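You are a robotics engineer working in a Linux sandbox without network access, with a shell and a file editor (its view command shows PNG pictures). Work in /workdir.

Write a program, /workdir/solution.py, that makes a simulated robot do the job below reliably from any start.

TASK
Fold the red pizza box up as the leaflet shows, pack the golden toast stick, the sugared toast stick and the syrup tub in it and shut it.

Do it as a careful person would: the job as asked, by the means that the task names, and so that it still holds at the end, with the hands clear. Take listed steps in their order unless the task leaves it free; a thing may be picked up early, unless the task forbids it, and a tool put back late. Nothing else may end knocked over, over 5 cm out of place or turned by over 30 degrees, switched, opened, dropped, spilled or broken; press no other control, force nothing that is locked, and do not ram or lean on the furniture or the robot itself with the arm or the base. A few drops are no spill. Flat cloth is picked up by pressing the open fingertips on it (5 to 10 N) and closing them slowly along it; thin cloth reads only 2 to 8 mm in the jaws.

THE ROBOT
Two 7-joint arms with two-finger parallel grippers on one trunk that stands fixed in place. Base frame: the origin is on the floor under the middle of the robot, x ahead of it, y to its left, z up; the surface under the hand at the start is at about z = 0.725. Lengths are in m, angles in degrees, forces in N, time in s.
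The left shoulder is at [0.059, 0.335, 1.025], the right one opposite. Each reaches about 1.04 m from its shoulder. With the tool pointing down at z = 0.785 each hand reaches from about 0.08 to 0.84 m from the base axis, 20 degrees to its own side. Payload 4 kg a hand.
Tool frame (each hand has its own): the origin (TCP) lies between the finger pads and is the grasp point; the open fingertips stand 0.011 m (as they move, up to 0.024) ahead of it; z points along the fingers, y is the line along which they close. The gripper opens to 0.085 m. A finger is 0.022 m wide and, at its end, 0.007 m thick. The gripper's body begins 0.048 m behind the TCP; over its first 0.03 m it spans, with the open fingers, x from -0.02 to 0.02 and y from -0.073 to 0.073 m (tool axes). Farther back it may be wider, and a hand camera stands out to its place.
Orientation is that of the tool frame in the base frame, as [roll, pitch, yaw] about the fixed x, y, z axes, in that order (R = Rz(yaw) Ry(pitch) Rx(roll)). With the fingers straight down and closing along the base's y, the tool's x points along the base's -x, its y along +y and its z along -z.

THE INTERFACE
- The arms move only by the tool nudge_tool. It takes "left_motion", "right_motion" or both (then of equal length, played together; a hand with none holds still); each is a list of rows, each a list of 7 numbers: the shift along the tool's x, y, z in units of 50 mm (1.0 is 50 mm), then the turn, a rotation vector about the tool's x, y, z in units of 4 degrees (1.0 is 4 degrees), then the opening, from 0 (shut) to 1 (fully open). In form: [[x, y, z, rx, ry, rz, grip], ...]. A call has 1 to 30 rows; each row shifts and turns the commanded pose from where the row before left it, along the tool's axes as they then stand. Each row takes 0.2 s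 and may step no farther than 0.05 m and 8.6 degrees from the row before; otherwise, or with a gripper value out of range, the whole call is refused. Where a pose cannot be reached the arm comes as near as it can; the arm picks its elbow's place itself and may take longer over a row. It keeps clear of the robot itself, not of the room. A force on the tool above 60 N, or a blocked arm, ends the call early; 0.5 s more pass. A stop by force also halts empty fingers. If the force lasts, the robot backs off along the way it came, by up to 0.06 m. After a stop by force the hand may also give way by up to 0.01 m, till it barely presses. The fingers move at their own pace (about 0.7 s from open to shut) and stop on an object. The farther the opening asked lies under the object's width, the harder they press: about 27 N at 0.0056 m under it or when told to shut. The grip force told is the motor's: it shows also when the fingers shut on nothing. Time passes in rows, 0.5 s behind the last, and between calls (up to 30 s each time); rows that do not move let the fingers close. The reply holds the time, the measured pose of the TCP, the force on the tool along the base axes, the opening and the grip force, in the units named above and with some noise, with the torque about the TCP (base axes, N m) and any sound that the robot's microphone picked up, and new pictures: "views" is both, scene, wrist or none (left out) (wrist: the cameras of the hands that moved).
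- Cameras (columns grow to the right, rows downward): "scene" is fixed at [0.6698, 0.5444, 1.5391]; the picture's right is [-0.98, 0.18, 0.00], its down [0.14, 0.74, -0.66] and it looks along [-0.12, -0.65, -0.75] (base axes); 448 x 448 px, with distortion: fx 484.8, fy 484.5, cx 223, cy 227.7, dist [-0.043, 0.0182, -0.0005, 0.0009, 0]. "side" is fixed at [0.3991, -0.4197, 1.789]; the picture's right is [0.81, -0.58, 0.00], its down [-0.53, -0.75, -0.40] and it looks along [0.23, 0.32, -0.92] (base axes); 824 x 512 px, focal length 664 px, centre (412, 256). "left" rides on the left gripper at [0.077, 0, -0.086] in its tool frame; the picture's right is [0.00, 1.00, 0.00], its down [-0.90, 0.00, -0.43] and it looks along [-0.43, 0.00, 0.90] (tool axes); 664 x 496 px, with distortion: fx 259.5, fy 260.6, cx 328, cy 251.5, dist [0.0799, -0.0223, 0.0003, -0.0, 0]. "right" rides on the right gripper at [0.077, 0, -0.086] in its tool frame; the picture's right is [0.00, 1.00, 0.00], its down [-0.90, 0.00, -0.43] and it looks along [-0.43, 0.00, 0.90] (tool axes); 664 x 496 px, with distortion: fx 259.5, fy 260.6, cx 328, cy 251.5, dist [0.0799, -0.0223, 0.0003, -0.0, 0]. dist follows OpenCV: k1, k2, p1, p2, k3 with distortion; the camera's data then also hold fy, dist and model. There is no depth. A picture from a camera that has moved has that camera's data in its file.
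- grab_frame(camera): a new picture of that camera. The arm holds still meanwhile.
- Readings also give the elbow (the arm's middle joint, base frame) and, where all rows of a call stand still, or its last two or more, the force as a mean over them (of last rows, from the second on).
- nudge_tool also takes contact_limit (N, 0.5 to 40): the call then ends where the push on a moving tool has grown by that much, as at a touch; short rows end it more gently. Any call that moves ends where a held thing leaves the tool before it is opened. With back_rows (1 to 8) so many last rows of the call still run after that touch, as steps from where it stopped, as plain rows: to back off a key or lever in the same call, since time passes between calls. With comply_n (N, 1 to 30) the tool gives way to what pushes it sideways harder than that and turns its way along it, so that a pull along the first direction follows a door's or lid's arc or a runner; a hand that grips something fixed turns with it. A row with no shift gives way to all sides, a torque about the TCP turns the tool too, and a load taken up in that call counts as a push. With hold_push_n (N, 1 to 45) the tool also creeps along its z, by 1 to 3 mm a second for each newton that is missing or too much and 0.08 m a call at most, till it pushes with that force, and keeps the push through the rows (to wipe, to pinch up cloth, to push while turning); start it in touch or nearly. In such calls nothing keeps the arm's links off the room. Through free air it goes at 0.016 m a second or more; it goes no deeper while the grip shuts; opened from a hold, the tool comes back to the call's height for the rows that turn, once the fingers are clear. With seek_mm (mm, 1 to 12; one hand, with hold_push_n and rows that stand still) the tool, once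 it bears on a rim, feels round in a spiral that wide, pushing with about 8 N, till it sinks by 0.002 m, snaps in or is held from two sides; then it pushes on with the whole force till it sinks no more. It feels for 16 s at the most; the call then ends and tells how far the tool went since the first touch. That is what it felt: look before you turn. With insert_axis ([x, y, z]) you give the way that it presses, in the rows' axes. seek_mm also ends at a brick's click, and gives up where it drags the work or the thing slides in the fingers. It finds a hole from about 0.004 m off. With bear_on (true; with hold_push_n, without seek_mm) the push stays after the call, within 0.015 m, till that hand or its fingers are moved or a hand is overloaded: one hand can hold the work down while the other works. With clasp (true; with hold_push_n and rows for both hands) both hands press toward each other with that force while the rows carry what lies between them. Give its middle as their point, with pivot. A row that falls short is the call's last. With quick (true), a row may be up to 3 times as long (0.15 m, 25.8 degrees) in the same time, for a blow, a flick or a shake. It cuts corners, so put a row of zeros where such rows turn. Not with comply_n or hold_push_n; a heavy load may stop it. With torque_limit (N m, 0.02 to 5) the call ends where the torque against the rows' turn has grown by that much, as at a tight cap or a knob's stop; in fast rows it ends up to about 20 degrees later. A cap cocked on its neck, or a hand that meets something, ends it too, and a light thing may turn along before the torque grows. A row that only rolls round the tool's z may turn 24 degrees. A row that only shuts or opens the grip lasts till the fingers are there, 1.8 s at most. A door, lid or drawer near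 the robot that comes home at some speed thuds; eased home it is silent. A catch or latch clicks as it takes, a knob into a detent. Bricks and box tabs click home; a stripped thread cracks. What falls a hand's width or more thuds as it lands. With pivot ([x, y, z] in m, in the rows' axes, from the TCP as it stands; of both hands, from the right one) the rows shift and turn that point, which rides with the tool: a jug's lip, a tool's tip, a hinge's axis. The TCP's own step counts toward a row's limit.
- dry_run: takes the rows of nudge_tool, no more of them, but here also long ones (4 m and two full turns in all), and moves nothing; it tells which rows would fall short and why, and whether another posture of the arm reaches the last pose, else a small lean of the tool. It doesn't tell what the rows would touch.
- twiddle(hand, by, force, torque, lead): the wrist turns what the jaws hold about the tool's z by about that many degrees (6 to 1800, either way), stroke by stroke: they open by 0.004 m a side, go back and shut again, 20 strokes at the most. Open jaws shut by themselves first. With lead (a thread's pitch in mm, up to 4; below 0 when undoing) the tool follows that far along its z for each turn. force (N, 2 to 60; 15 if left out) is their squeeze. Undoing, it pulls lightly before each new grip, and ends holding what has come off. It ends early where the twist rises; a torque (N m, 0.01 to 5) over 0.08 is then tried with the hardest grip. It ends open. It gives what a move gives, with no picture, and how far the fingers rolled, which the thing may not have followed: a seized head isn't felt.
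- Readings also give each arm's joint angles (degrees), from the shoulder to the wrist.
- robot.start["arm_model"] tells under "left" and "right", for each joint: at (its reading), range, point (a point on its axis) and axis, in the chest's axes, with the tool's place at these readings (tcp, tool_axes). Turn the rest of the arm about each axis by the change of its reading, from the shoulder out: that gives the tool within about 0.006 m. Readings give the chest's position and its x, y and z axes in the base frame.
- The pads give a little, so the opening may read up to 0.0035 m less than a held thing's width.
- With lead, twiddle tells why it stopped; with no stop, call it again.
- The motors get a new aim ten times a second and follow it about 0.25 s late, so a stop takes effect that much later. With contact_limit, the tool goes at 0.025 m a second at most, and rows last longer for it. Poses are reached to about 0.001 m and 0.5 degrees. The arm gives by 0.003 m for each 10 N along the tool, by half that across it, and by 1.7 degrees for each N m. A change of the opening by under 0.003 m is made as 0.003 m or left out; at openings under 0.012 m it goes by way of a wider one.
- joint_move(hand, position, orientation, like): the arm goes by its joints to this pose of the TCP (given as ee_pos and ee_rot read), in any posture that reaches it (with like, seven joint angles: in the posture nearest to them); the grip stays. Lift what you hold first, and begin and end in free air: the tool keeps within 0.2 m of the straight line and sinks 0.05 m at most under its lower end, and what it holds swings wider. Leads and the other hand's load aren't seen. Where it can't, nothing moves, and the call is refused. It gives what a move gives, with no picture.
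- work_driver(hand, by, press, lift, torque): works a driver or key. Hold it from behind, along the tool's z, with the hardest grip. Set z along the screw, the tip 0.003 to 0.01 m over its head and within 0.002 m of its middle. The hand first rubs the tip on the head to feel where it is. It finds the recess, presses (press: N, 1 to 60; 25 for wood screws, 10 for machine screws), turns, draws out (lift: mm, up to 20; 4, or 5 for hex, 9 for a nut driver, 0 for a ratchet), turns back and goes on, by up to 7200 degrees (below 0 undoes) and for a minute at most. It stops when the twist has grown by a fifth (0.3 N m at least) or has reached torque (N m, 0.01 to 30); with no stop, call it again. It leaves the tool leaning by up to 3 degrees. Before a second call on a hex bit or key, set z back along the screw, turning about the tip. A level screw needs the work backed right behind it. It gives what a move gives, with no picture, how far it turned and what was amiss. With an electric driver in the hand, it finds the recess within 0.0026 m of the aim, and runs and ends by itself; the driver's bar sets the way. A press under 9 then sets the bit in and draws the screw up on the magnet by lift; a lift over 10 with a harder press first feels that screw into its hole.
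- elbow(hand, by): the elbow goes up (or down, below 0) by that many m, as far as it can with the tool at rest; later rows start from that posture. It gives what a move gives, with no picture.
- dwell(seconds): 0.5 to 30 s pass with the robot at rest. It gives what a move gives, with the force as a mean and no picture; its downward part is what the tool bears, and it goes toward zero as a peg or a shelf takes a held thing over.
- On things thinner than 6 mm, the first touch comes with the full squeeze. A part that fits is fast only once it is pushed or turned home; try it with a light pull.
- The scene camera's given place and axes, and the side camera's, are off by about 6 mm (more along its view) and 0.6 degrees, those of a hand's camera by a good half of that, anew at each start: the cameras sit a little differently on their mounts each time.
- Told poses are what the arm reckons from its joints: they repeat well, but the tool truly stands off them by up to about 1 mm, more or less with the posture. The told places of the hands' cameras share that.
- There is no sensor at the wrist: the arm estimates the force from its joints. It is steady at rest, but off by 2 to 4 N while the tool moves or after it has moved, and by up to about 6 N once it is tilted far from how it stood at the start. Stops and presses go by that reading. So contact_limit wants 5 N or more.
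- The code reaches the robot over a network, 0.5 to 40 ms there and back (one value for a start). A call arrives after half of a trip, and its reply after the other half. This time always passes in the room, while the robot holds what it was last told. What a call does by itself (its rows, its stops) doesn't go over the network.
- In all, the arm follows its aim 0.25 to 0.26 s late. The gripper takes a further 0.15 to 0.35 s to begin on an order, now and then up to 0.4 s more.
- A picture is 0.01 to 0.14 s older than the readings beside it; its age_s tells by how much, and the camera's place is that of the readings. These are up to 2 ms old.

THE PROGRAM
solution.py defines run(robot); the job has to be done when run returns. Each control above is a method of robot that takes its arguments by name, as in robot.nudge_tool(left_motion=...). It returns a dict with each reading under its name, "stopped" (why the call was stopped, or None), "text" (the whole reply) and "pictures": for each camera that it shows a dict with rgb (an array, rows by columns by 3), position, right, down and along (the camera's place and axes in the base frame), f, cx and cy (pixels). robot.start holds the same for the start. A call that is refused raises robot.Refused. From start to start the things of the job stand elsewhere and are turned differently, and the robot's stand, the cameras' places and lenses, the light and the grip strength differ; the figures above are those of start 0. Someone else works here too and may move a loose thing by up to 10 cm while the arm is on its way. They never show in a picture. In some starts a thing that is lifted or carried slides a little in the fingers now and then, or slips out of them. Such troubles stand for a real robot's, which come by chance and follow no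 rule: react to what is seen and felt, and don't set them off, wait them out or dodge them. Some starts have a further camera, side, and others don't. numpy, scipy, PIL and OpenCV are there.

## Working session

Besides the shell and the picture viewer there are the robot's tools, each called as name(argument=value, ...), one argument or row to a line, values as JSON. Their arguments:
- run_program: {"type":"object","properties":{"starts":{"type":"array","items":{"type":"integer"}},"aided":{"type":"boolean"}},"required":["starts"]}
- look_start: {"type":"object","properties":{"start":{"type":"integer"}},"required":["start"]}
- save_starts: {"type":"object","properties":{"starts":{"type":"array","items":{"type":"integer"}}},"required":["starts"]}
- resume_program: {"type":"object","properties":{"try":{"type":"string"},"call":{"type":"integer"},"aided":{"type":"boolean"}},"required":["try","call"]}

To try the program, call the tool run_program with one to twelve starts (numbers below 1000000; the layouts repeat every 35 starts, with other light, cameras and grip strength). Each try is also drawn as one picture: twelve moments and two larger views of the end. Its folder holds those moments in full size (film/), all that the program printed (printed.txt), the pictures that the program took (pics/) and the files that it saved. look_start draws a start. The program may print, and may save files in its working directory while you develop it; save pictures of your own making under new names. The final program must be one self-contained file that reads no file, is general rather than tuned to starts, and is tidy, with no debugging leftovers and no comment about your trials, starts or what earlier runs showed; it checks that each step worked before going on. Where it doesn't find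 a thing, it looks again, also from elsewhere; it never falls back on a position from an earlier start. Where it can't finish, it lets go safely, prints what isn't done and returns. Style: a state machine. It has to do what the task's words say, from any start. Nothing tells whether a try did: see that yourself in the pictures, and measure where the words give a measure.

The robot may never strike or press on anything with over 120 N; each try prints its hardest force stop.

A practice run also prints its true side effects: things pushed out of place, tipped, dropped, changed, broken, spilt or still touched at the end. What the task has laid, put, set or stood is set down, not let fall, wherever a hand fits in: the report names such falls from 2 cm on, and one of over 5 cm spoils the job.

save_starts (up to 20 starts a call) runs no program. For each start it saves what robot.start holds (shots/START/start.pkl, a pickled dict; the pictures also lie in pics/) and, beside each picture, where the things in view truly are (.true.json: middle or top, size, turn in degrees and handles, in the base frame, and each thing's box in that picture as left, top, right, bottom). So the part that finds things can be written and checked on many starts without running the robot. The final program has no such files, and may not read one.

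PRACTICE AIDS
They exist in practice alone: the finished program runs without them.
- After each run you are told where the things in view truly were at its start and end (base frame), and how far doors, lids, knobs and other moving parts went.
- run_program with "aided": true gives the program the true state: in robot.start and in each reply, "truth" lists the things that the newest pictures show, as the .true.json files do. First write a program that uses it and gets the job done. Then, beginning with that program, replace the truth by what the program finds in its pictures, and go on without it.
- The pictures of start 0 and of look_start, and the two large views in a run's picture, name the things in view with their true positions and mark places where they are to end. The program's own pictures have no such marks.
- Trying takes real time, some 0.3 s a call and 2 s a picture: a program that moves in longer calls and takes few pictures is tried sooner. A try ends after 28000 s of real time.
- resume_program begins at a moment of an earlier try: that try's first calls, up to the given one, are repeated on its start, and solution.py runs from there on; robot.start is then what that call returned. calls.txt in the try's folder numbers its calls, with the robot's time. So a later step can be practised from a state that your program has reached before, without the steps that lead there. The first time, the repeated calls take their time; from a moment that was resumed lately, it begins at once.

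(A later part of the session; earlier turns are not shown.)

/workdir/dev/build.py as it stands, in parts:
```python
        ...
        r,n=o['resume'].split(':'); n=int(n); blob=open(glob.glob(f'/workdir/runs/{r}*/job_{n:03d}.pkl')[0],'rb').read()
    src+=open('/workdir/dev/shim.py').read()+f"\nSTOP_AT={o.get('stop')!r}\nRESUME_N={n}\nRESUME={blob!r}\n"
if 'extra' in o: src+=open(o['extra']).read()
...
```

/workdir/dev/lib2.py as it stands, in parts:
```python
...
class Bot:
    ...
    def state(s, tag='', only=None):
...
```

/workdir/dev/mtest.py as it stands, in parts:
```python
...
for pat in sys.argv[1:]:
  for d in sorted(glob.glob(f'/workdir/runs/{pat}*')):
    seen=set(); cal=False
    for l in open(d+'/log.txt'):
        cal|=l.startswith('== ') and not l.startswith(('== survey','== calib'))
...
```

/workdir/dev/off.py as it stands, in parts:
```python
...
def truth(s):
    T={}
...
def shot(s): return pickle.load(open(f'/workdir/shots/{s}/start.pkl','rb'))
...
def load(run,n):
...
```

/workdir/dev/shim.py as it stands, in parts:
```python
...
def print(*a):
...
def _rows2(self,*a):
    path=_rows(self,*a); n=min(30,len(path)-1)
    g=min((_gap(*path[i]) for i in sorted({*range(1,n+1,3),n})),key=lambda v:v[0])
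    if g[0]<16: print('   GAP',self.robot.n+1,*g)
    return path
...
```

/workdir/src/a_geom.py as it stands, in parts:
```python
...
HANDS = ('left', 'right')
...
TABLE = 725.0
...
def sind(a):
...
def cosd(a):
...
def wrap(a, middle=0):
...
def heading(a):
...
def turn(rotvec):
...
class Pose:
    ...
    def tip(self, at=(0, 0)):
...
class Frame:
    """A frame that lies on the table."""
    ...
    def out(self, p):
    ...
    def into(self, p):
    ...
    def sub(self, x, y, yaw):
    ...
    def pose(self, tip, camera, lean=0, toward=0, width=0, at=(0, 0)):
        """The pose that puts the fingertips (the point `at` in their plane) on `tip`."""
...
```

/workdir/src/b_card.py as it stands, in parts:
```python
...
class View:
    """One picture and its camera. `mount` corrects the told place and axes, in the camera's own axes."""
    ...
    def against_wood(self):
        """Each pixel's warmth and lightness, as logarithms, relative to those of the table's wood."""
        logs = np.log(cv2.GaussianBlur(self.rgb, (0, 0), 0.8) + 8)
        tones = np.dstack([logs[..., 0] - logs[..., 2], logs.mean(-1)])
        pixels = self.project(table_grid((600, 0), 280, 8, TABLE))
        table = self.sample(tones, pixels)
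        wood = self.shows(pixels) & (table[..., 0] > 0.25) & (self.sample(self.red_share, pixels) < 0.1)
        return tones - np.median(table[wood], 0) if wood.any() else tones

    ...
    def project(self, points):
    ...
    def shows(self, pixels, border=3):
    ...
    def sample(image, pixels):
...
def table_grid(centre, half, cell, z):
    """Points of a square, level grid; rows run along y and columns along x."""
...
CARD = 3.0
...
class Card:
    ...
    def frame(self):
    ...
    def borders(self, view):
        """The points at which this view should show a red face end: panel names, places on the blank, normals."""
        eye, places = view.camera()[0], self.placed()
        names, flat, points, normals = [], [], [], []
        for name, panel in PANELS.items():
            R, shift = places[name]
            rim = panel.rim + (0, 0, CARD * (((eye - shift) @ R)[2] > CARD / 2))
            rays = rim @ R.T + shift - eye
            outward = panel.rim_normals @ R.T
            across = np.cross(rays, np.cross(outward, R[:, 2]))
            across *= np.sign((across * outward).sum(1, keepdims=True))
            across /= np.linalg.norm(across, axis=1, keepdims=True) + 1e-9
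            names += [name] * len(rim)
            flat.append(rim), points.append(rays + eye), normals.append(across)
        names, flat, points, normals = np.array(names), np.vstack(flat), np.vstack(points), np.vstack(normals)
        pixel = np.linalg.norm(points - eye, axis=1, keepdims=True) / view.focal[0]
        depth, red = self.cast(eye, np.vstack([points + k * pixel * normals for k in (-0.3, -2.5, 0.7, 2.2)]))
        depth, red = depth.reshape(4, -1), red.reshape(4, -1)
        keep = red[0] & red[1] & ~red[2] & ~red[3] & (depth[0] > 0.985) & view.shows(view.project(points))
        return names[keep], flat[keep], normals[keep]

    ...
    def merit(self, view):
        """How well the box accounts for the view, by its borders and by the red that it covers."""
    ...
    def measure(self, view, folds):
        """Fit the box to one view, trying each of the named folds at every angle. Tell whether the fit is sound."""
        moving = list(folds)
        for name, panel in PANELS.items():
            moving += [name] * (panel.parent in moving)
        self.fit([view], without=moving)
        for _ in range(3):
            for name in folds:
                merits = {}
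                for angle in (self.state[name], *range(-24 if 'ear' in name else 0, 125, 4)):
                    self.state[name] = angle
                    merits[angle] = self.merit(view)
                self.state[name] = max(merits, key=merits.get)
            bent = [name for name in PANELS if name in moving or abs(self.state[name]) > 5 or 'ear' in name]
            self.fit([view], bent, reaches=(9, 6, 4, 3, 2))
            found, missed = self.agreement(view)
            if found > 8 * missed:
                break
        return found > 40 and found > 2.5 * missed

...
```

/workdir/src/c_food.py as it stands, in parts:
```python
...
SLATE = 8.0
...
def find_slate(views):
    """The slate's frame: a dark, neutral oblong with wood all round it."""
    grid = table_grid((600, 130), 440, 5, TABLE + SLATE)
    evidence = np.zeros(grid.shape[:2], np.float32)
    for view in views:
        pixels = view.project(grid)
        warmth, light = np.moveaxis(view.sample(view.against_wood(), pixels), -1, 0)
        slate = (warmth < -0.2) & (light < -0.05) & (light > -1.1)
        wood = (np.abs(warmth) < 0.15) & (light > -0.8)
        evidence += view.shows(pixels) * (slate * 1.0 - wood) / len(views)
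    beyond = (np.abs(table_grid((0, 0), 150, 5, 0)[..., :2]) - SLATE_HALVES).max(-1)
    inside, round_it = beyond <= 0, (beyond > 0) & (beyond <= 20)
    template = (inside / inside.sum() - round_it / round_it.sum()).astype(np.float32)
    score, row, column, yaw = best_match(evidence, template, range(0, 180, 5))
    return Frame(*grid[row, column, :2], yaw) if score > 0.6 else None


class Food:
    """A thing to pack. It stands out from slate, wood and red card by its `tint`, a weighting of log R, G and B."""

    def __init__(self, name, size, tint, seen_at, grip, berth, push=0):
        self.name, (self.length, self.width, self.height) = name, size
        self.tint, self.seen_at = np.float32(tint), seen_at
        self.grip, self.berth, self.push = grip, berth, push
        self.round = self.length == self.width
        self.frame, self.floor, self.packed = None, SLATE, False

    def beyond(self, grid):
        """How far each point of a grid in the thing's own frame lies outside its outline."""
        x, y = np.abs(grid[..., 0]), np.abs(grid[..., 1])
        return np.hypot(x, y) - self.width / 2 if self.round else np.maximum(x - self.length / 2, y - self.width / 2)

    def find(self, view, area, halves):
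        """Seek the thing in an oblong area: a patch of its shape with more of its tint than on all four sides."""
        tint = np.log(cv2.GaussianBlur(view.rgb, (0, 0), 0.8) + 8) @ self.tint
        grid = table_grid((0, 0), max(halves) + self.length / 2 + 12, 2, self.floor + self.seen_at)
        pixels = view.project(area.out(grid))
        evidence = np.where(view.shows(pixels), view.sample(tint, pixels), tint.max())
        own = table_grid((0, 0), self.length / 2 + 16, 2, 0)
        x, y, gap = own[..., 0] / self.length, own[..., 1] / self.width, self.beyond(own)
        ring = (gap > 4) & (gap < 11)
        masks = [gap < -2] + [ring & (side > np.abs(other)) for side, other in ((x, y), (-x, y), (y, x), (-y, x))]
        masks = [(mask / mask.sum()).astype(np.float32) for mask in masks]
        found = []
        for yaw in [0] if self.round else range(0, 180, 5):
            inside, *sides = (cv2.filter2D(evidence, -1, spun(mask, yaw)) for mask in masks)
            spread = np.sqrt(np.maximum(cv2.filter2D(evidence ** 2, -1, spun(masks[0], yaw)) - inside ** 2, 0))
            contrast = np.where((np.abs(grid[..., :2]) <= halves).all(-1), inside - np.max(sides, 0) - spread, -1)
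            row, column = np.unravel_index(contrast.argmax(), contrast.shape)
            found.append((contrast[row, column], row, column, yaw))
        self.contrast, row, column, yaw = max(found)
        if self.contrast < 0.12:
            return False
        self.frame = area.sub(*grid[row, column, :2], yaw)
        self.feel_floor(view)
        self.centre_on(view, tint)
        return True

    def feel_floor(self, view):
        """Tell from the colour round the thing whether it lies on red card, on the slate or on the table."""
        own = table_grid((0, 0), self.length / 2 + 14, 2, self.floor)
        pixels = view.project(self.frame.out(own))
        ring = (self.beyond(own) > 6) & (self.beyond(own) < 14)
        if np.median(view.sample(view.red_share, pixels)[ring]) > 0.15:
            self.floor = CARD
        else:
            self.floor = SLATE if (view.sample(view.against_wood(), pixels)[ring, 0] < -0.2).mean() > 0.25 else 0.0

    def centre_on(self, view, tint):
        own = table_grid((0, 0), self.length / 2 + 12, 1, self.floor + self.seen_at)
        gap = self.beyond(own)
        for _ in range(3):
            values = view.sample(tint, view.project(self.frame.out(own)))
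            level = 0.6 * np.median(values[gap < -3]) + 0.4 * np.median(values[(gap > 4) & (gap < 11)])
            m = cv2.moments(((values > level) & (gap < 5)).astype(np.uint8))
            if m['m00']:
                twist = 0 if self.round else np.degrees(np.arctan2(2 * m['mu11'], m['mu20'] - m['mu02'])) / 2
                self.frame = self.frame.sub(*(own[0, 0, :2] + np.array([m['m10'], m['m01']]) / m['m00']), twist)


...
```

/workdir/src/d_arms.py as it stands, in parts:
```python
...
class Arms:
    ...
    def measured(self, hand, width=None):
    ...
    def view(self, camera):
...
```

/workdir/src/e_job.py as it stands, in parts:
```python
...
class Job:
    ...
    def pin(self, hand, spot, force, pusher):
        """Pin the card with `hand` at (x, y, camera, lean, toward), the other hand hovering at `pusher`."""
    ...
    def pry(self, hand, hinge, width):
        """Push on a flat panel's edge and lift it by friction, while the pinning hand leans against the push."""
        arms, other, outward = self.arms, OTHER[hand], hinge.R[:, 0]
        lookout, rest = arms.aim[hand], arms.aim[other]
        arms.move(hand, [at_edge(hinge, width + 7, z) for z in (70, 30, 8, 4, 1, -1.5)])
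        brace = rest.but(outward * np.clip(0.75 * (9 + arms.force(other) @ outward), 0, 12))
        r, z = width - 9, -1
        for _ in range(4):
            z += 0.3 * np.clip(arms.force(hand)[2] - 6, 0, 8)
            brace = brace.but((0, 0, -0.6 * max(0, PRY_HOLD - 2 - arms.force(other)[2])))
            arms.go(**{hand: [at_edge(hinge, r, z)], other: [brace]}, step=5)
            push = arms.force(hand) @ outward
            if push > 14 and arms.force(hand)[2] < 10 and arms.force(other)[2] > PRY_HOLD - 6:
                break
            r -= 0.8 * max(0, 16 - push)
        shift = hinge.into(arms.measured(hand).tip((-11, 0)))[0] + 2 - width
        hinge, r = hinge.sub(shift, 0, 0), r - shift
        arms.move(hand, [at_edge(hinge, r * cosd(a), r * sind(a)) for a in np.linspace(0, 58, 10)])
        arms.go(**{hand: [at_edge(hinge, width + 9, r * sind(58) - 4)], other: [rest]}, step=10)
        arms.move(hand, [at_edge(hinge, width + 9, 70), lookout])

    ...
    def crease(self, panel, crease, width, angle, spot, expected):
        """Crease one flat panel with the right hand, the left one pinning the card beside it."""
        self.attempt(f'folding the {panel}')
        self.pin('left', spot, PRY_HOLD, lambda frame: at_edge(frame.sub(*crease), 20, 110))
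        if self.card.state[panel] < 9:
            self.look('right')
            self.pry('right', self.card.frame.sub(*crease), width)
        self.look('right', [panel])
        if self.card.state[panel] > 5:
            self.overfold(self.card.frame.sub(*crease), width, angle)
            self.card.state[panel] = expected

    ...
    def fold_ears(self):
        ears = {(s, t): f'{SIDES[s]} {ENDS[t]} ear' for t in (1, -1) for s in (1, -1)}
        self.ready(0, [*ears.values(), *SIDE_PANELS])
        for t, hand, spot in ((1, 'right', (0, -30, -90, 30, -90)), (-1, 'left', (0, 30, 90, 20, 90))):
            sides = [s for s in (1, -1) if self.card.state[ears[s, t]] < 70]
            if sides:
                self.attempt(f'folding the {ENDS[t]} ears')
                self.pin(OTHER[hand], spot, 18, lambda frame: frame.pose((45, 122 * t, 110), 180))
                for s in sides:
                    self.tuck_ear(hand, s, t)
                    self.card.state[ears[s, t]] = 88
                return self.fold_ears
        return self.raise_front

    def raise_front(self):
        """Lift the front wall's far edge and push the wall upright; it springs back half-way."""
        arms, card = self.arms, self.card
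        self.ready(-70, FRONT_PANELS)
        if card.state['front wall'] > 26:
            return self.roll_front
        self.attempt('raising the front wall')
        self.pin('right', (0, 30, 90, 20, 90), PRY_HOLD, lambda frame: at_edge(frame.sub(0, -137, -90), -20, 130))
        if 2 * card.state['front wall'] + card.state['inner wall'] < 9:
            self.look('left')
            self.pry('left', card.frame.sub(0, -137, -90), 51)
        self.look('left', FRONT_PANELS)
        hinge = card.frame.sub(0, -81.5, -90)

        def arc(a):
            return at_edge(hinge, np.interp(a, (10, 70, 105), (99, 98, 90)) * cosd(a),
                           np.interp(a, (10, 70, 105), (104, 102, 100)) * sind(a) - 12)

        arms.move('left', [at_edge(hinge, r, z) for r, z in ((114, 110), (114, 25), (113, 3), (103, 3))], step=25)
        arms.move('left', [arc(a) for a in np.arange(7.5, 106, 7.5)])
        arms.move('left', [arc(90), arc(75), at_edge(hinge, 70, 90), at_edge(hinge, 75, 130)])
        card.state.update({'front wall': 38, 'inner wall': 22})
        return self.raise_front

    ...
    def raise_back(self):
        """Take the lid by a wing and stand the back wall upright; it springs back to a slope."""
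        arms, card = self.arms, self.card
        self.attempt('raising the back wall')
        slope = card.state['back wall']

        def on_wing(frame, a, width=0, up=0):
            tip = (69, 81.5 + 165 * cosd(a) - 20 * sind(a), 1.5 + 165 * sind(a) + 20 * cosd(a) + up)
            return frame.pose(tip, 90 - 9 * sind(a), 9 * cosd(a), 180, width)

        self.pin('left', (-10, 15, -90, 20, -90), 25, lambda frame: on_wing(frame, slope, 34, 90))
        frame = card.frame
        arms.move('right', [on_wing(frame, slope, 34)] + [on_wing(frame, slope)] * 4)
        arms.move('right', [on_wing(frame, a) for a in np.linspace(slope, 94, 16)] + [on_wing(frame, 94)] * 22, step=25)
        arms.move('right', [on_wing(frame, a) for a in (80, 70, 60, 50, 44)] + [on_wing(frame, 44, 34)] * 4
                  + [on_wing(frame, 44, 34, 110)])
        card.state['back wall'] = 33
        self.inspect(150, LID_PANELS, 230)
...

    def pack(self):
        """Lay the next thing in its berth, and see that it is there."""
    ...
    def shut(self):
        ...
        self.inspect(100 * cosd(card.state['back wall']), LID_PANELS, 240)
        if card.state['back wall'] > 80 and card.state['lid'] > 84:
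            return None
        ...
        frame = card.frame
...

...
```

View /workdir/tmp/a.jpg

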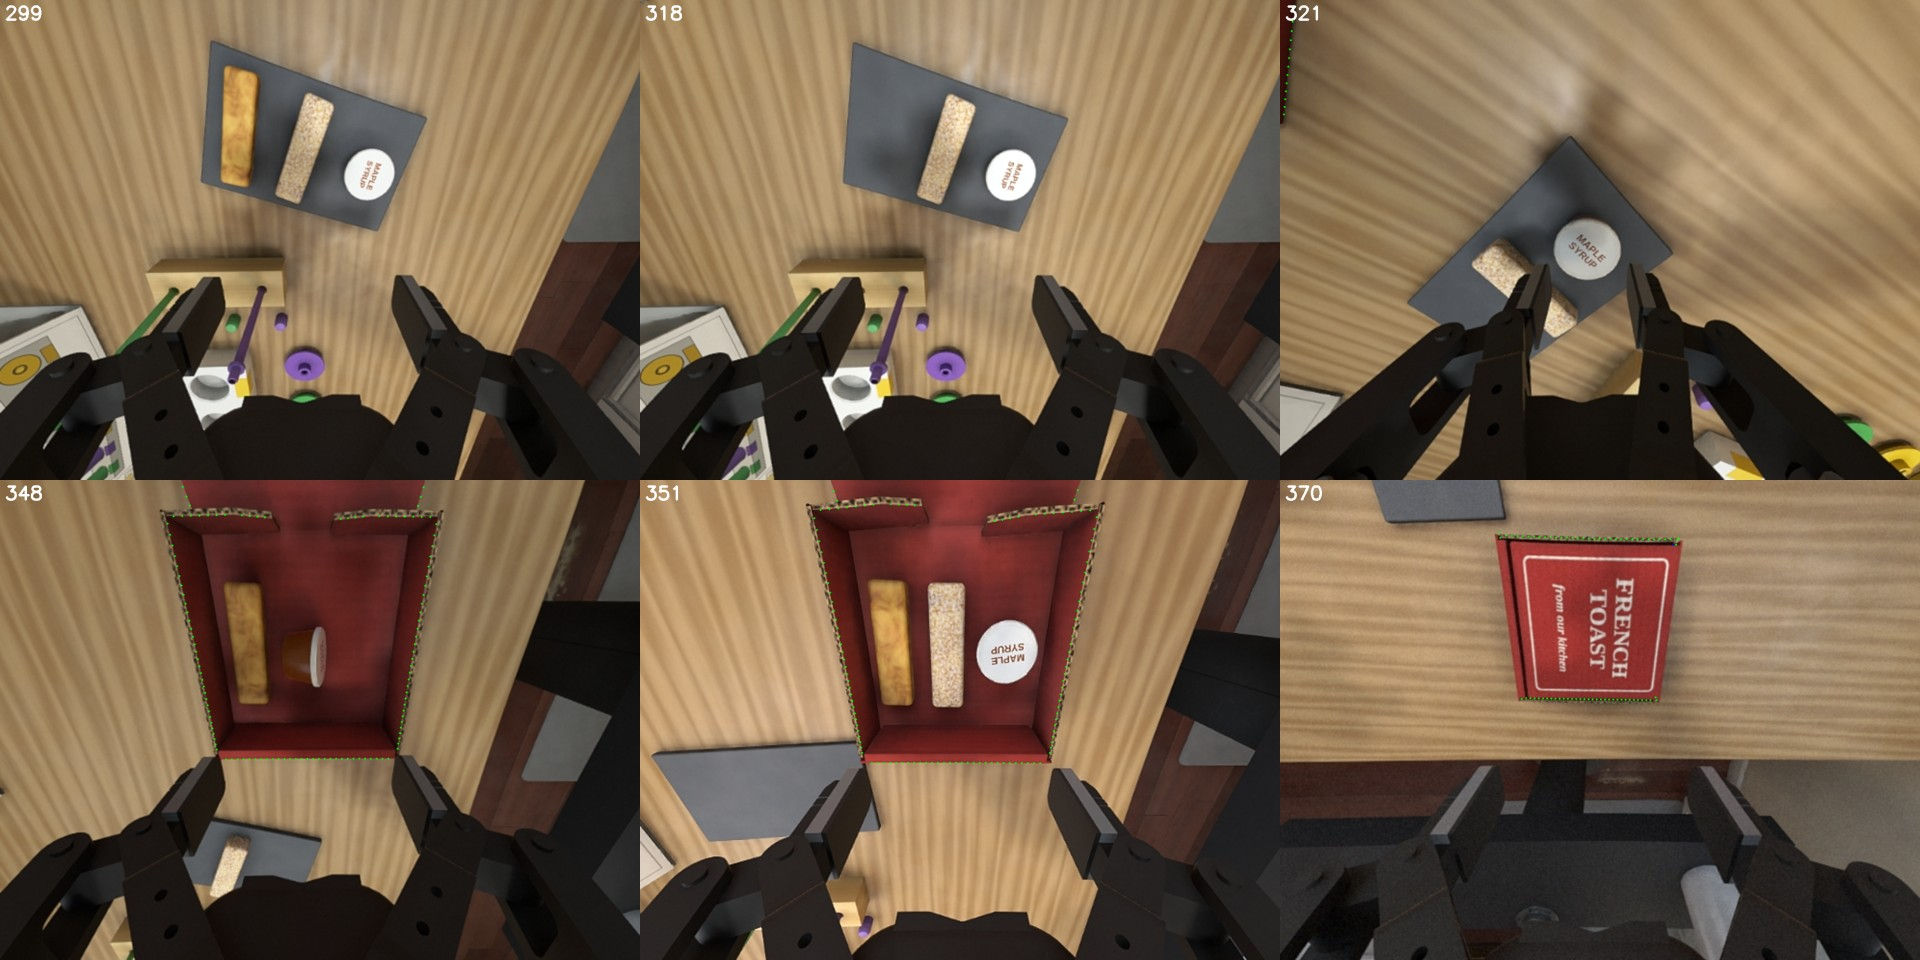

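```bash
cd /workdir; cat > tmp/col.py <<'E'
exec(open('/workdir/dev/off.py').read())
def tones(v):
    logs=np.log(cv2.GaussianBlur(v.rgb,(0,0),1.5)+8)
    t=np.dstack([logs[...,0]-logs[...,1],logs[...,1]-logs[...,2],logs.mean(-1)])
    px=v.project(table_grid((600,0),280,8,TABLE)); tb=v.sample(t,px)
    wood=v.shows(px)&(tb[...,0]+tb[...,1]>0.25)&(v.sample(v.red_share,px)<0.1)&(v.sample(v.dull,px)<.5)
    return t-np.median(tb[wood],0),np.median(tb[wood],0)
R={}
for s in range(35):
    d=shot(s); T=truth(s)
    for cam in ('left','right'):
        v=View(cam,d['pictures'][cam]); t,w=tones(v); R.setdefault('wood',[]).append(w)
        seen=[x['name'] for x in json.load(open(glob.glob(f'/workdir/shots/{s}/pics/*{cam}.true.json')[0]))['things']]
        for n,h in (('golden toast stick',28),('sugared toast stick',28),('syrup tub',36),('serving slate',8)):
            if n not in seen: continue
            F=Frame(*np.array(T[n]['centre'][:2])*1000,T[n]['yaw'])
            P=[(x,0,h) for x in (-30,-15,0,15,30)] if 'stick' in n else [(15*cosd(a),15*sind(a),h) for a in range(0,360,72)] if 'tub' in n else [(x,y,8) for x in (-92,92,-35) for y in (-50,50)]
            if 'stick' in n and T[n]['size'][0]<T[n]['size'][1]: P=[(b,a,c) for a,b,c in P]
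            px=v.project(F.out(P))[None]
            if v.shows(px).all() and (px[...,1]<260).all(): R.setdefault(n,[]).append(np.median(v.sample(t,px)[0],0))
for n,a in R.items():
    print(n,len(a)); print(np.percentile(a,[0,5,25,50,75,95,100],axis=0).T.round(2))
print(T['golden toast stick'])
E
python3 tmp/col.py
```

```text
wood 70
[[0.12 0.15 0.18 0.19 0.22 0.24 0.33]
 [0.24 0.25 0.28 0.31 0.33 0.36 0.38]
 [4.75 4.8  4.92 5.   5.1  5.2  5.26]]
golden toast stick 28
[[-0.14 -0.05  0.03  0.07  0.09  0.1   0.1 ]
 [ 0.19  0.22  0.27  0.31  0.36  0.4   0.41]
 [-0.08  0.    0.09  0.12  0.14  0.21  0.23]]
syrup tub 27
[[-0.28 -0.24 -0.2  -0.19 -0.17 -0.15 -0.15]
 [-0.37 -0.35 -0.3  -0.29 -0.28 -0.26 -0.25]
 [ 0.22  0.33  0.42  0.53  0.61  0.67  0.68]]
sugared toast stick 23
[[-0.2  -0.19 -0.11 -0.08 -0.07 -0.05 -0.04]
 [-0.21 -0.17 -0.13 -0.12 -0.1  -0.09 -0.07]
 [ 0.27  0.29  0.33  0.4   0.42  0.48  0.49]]
serving slate 2
[[-0.02 -0.02 -0.02 -0.02 -0.01 -0.01 -0.01]
 [-0.03 -0.03 -0.02 -0.01 -0.01 -0.    0.  ]
 [ 0.01  0.01  0.01  0.01  0.01  0.01  0.01]]
{'name': 'golden toast stick', 'centre': [0.558, 0.221, 0.743], 'size': [0.094, 0.027, 0.02], 'yaw': -68.0, 'tilt': 0, 'foot_top_z': [0.733, 0.753], 'box': [180, 210, 253, 254]}
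```

```bash
cd /workdir; python3 - <<'E'
s=open('src/c_food.py').read()
a=s.index("class Food:")
s=s[:a]+'''class Food:
    """A thing to pack. On slate, wood or red card, a golden one is yellower than what is round it, a pale one lighter."""

    def __init__(self, name, length, width, golden, seen_at, grip, berth, push=0):
        self.name, self.length, self.width, self.golden, self.seen_at = name, length, width, golden, seen_at
        self.grip, self.berth, self.push = grip, berth, push
        self.round = length == width
        self.frame, self.floor, self.packed = None, SLATE, False
        if self.round:
            self.normals = np.array([heading(a) for a in range(0, 360, 30)])
            self.rim = self.normals * width / 2
        else:
            sides = [((x, s * width / 2, 0), (0, s, 0)) for s in (-1, 1) for x in np.linspace(-36, 36, 7)]
            ends = [((s * length / 2, y, 0), (s, 0, 0)) for s in (-1, 1) for y in (-4, 4)]
            self.rim, self.normals = np.array(sides + ends).transpose(1, 0, 2)

    def find(self, view, area, halves):
        """Seek the thing in an oblong area: a patch of its shape and hue that stands out all along its rim."""
        warmth, yellowness, light = np.moveaxis(view.against_wood(), -1, 0)
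        tint = yellowness if self.golden else light - (warmth + yellowness) / 3
        hue = yellowness > 0.06 if self.golden else (yellowness < 0.06) & (warmth < 0.05) & (light > -0.5)
        cell = 2
        grid = table_grid((0, 0), max(halves) + self.length / 2 + 12, cell, self.floor + self.seen_at)
        pixels = view.project(area.out(grid))
        outer = cv2.GaussianBlur(np.where(view.shows(pixels), view.sample(tint, pixels), 3), (0, 0), 0.8)
        inner = np.where(view.sample(np.float32(hue), pixels) > 0.3, outer, -3)
        rows, columns = np.nonzero((np.abs(grid[..., :2]) <= halves).all(-1) & (self.round | (inner > -3)))
        found = [(-1, 0, 0, 0)]
        for yaw in ([0] if self.round else range(0, 180, 4)) if len(rows) else ():
            ins, outs = (np.rint((self.rim + gap * self.normals) @ turn((0, 0, yaw)).T / cell).astype(int)
                         for gap in (-6, 8))
            steps = [inner[rows + a[1], columns + a[0]] - outer[rows + b[1], columns + b[0]] for a, b in zip(ins, outs)]
            contrast = np.partition(steps, 1, axis=0)[1]
            best = contrast.argmax()
            found.append((contrast[best], *grid[rows[best], columns[best], :2], yaw))
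        self.contrast, *place = max(found)
        if self.contrast < 0.13:
            return False
        self.frame = area.sub(*place)
        ring = view.project(self.frame.out(self.rim + 11 * self.normals + (0, 0, self.floor)))[None]
        if np.median(view.sample(view.red, ring)) > 0:
            self.floor = CARD
        else:
            self.floor = SLATE if (view.sample(warmth, ring) < -0.25).mean() > 0.25 else 0.0
        self.centre_on(view, tint)
        return True

    def centre_on(self, view, tint):
        """Fit the thing's rim to where its tint falls off."""
        steps = np.arange(-9, 9.1, 0.5)
        lines = self.rim[:, None] + steps[:, None] * self.normals[:, None] + (0, 0, self.floor + self.seen_at)
        rates = np.c_[self.normals[:, :2], np.radians(np.cross(self.rim, self.normals)[:, 2]), np.ones(len(self.rim))]
        for _ in range(3):
            values = view.sample(tint, view.project(self.frame.out(lines)))
            fall = np.maximum(values[:, :-6] - values[:, 6:], 1e-3) ** 4
            self.frame = self.frame.sub(*np.linalg.lstsq(rates, fall @ steps[3:-3] / fall.sum(1), 1e-6)[0][:3])


def order_of_food():
    """The food in packing order, each with its gentle grip and its berth along the box's x."""
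    return [Food('golden toast stick', 94, 27, golden=True, seen_at=12, grip=24, berth=-28),
            Food('sugared toast stick', 94, 27, golden=False, seen_at=17, grip=24, berth=14, push=-19),
            Food('syrup tub', 46, 46, golden=False, seen_at=28, grip=41, berth=37)]


'''
s=s.replace("warmth, light = np.moveaxis(view.sample(view.against_wood(), pixels), -1, 0)","warmth, _, light = np.moveaxis(view.sample(view.against_wood(), pixels), -1, 0)")
open('src/c_food.py','w').write(s)
s=open('src/b_card.py').read()
s=s.replace("""warmth and lightness, as logarithms""","""warmth, yellowness and lightness, as logarithms""")
s=s.replace("tones = np.dstack([logs[..., 0] - logs[..., 2], logs.mean(-1)])","tones = np.dstack([logs[..., 0] - logs[..., 2], logs[..., 1] - logs[..., 2], logs.mean(-1)])")
s=s.replace("wood = self.shows(pixels) & (table[..., 0] > 0.25) & (self.sample(self.red_share, pixels) < 0.1)","wood = self.shows(pixels) & (table[..., 0] > 0.25) & (self.sample(self.red, pixels) < -0.4)")
open('src/b_card.py','w').write(s)
E
cat > dev/ftest.py <<'E'
exec(open('/workdir/dev/off.py').read())
import re
from multiprocessing import Pool
def judge(tag,v,T,area,halves):
    out=[]
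    for f in order_of_food():
        t=T.get(f.name)
        if t and t['centre'][2]*1000-725<(15 if not f.round else 19): f.floor=CARD
        ok=f.find(v,area,halves)
        vis=False
        if t:
            c=np.array(t['centre'])*1000; F=Frame(c[0],c[1],t['yaw']); px=v.project(F.out((f.rim+8*f.normals)+(0,0,20)))
            vis=v.shows(px).all() and (px[:,1]<285).all() and (np.abs(area.into(c)[:2])<halves).all()
        e=np.hypot(*(f.frame.origin[:2]-c[:2])) if ok and t else 999
        kind='hit' if ok and e<14 else 'FALSE' if ok else 'MISS' if vis else 'none'
        out.append((kind,f.name,tag,round(float(f.contrast),2),round(float(e),1),round(float(wrap(2*(f.frame.yaw-t['yaw']))/2),1) if kind=='hit' and not f.round else 0,f.floor))
    return out
def a(x):
    s,cam=x; d=shot(s); T=truth(s); c=np.array(T['sugared toast stick']['centre'])*1000
    return judge(f's{s}{cam}',View(cam,d['pictures'][cam]),T,Frame(c[0],c[1],0),(200,200))
def b(x):
    run,n=x; v,c,t,T=load(run,n); p=v.told_place+v.told_axes[2]*(v.told_place[2]-725)/-v.told_axes[2,2]*0.5
    return judge(f'{run}:{n}',v,T,Frame(p[0],p[1],0),(170,170))
jobs=[]
for pat in sys.argv[1:]:
  for d in sorted(glob.glob(f'/workdir/runs/{pat}*')):
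    jobs+=[(os.path.basename(d),int(n)) for n in sorted(set(re.findall(r'FOOD (\d+)',open(d+'/log.txt').read())))]
cv2.setNumThreads(1); P=Pool(2)
for R in (P.map(a,[(s,c) for s in range(35) for c in HANDS]) if 'starts' in sys.argv else [],P.map(b,jobs)):
    R=sum(R,[])
    for n in sorted({r[1] for r in R}):
        h=np.array([r[3:6] for r in R if r[0]=='hit' and r[1]==n]); no=[r[3] for r in R if r[0]=='none' and r[1]==n]
        print(n,len(h),'contrast',np.percentile(h[:,0],[0,10,50]),'err',np.percentile(h[:,1],[50,90,100]),'yaw',np.abs(h[:,2]).max(),'| none',len(no),np.sort(no)[-3:])
    for r in R:
        if r[0].isupper(): print(r)
E
export OMP_NUM_THREADS=1 OPENBLAS_NUM_THREADS=1; time python3 dev/ftest.py starts 046
```

```text
golden toast stick 56 contrast [0.14 0.25 0.34] err [ 4.2   9.35 13.9 ] yaw 1.4 | none 12 [0.07 0.12 0.13]
sugared toast stick 61 contrast [0.39 0.49 0.57] err [ 4.1  8.5 12.2] yaw 1.6 | none 7 [0.06 0.07 0.08]
syrup tub 59 contrast [0.46 0.59 0.79] err [ 4.3   8.34 13.6 ] yaw 0.0 | none 9 [0.06 0.07 0.07]
('FALSE', 'sugared toast stick', 's5left', 0.32, 193.4, 0, 8.0)
('FALSE', 'sugared toast stick', 's9right', 0.48, 15.7, 0, 8.0)
('MISS', 'syrup tub', 's9right', 0.1, 999.0, 0, 8.0)
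('FALSE', 'golden toast stick', 's14right', 0.4, 16.0, 0, 0.0)
('FALSE', 'syrup tub', 's22right', 0.18, 69.4, 0, 8.0)
('FALSE', 'golden toast stick', 's25left', 0.14, 176.9, 0, 0.0)
golden toast stick 9 contrast [0.31 0.36 0.5 ] err [2.6  3.12 3.2 ] yaw 0.8 | none 12 [0.04 0.05 0.05]
sugared toast stick 13 contrast [0.37 0.44 0.51] err [2.8  3.66 4.5 ] yaw 0.9 | none 8 [0.12 0.12 0.13]
syrup tub 13 contrast [0.72 0.75 0.83] err [2.3  3.58 3.9 ] yaw 0.0 | none 7 [0.08 0.09 0.1 ]
('MISS', 'syrup tub', '046_start23:348', 0.06, 999.0, 0, 8.0)
real	0m14.715s
user	0m27.204s
sys	0m0.618s
```

```bash
cd /workdir; python3 - <<'E'
s=open('src/c_food.py').read()
s=s.replace("self.contrast < 0.13","self.contrast < 0.19")
open('src/c_food.py','w').write(s)
s=open('src/b_card.py').read()
s=s.replace('''            rim = panel.rim + (0, 0, CARD * (((eye - shift) @ R)[2] > CARD / 2))
            rays = rim @ R.T + shift - eye
            outward = panel.rim_normals @ R.T
''','''            near = CARD * (((eye - shift) @ R)[2] > CARD / 2)
            creased = panel.red_planes[2 + panel.edges]
            rim = np.r_[panel.rim + (0, 0, near), panel.rim[creased] + (0, 0, CARD - near)]
            rays = rim @ R.T + shift - eye
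            outward = np.r_[panel.rim_normals, panel.rim_normals[creased]] @ R.T
''')
open('src/b_card.py','w').write(s)
s=open('src/e_job.py').read()
s=s.replace("            r -= 0.8 * max(0, 16 - push)\n        shift = hinge.into(arms.measured(hand).tip((-11, 0)))[0] + 2 - width\n","            r = max(width - 24, r - 0.8 * max(0, 16 - push))\n        shift = hinge.into(arms.measured(hand).tip((-11, 0)))[0] + 2 - width\n")
s=s.replace("if self.card.state[panel] < 9:","if self.card.state[panel] < 16:").replace("card.state['inner wall'] < 9:","card.state['inner wall'] < 16:")
s=s.replace("(-1, 'left', (0, 30, 90, 20, 90))","(-1, 'left', (0, 35, 90, 20, 90))")
s=s.replace('''            tip = (69, 81.5 + 165 * cosd(a) - 20 * sind(a), 1.5 + 165 * sind(a) + 20 * cosd(a) + up)
            return frame.pose(tip, 90 - 9 * sind(a), 9 * cosd(a), 180, width)
''','''            tip = (70, 81.5 + 142 * cosd(a) - 20 * sind(a), 1.5 + 142 * sind(a) + 20 * cosd(a) + up)
            return frame.pose(tip, 90, a / 3, -90, width)
''')
s=s.replace("self.pin('left', (-10, 15, -90, 20, -90), 25,","self.pin('left', (0, 20, 180, 22, -140), 28,")
s=s.replace("card.state['back wall'] > 80 and card.state['lid'] > 84:","card.state['back wall'] > 80 and card.state['lid'] > 84 and card.state['flap'] > 35:")
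open('src/e_job.py','w').write(s)
s=open('dev/shim.py').read()
s=s.replace("if g[0]<16:","if g[0]<11:")
open('dev/shim.py','w').write(s)
E
export OMP_NUM_THREADS=1 OPENBLAS_NUM_THREADS=1; time python3 dev/mtest.py 046; python3 dev/build.py
```

```text
046_start23 106 right True 174,21 [ 2.4 -2.7 -0.2] {} 0.2s
046_start23 158 left True 156,2 [1.1 1.2 0.3] {'IW': (11, 23)} 1.5s
046_start23 165 right True 231,8 [ 0.6 -0.9  0.3] {'IW': (20, 24)} 1.5s
046_start23 169 left True 172,14 [-2.1 -2.9  0.3] {} 0.3s
046_start23 190 right True 203,1 [ 1.  -0.8 -0.1] {'IW': (119, 90)} 1.5s
046_start23 194 right True 216,2 [ 0.7 -0.8  0. ] {'LF': (4, 0), 'LW': (9, 0)} 2.1s
046_start23 198 right True 149,46 [ 1.1 -0.5 -0.1] {} 0.5s
046_start23 205 right True 216,1 [ 0.2 -0.4 -0.1] {'LF': (4, 0)} 2.1s
046_start23 229 right True 214,2 [ 0.1 -0.6 -0.1] {'LF': (50, 53), 'LW': (4, 0)} 2.1s
046_start23 285 right True 125,1 [ 2.4 -2.1  0.3] {} 0.3s
046_start23 314 left True 150,0 [-2.5 -1.8  0.6] {} 0.3s
046_start5 157 left True 154,1 [-2.5 -2.8  0.1] {'IW': (11, 20)} 1.4s
046_start5 168 left True 236,29 [ 0.3 -3.9 -0.1] {} 0.4s
046_start5 189 right True 202,1 [-2.1  1.3 -0.2] {'IW': (120, 90)} 1.4s
046_start5 193 right True 218,1 [-1.6  1.1 -0.2] {'LW': (6, 0)} 2.0s
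046_start5 197 right True 151,43 [-1.4  2.4 -0.3] {} 0.5s
046_start5 204 right True 219,3 [-1.   1.3  0.2] {'LF': (4, 0), 'LW': (6, 0)} 2.0s
046_start5 228 right True 218,3 [-1.7  1.4  0.1] {'LW': (4, 0)} 2.0s
046_start5 370 right True 213,0 [-0.8 -1.7 -0.4] {'BW': (91, 88), 'L': (88, 92)} 2.2s
92 views
real	0m51.517s
user	1m41.213s
sys	0m0.442s
```

```bash
cd /workdir; python3 - <<'E'
s=open('src/b_card.py').read()
s=s.replace('''                merits = {}
                for angle in (self.state[name], *range(-24 if 'ear' in name else 0, 125, 4)):
''','''                merits = {self.state[name]: self.merit(view) + 5}
                for angle in range(-23 if 'ear' in name else 1, 125, 4):
''')
open('src/b_card.py','w').write(s)
E
python3 dev/build.py
```

```text
(no output)
```

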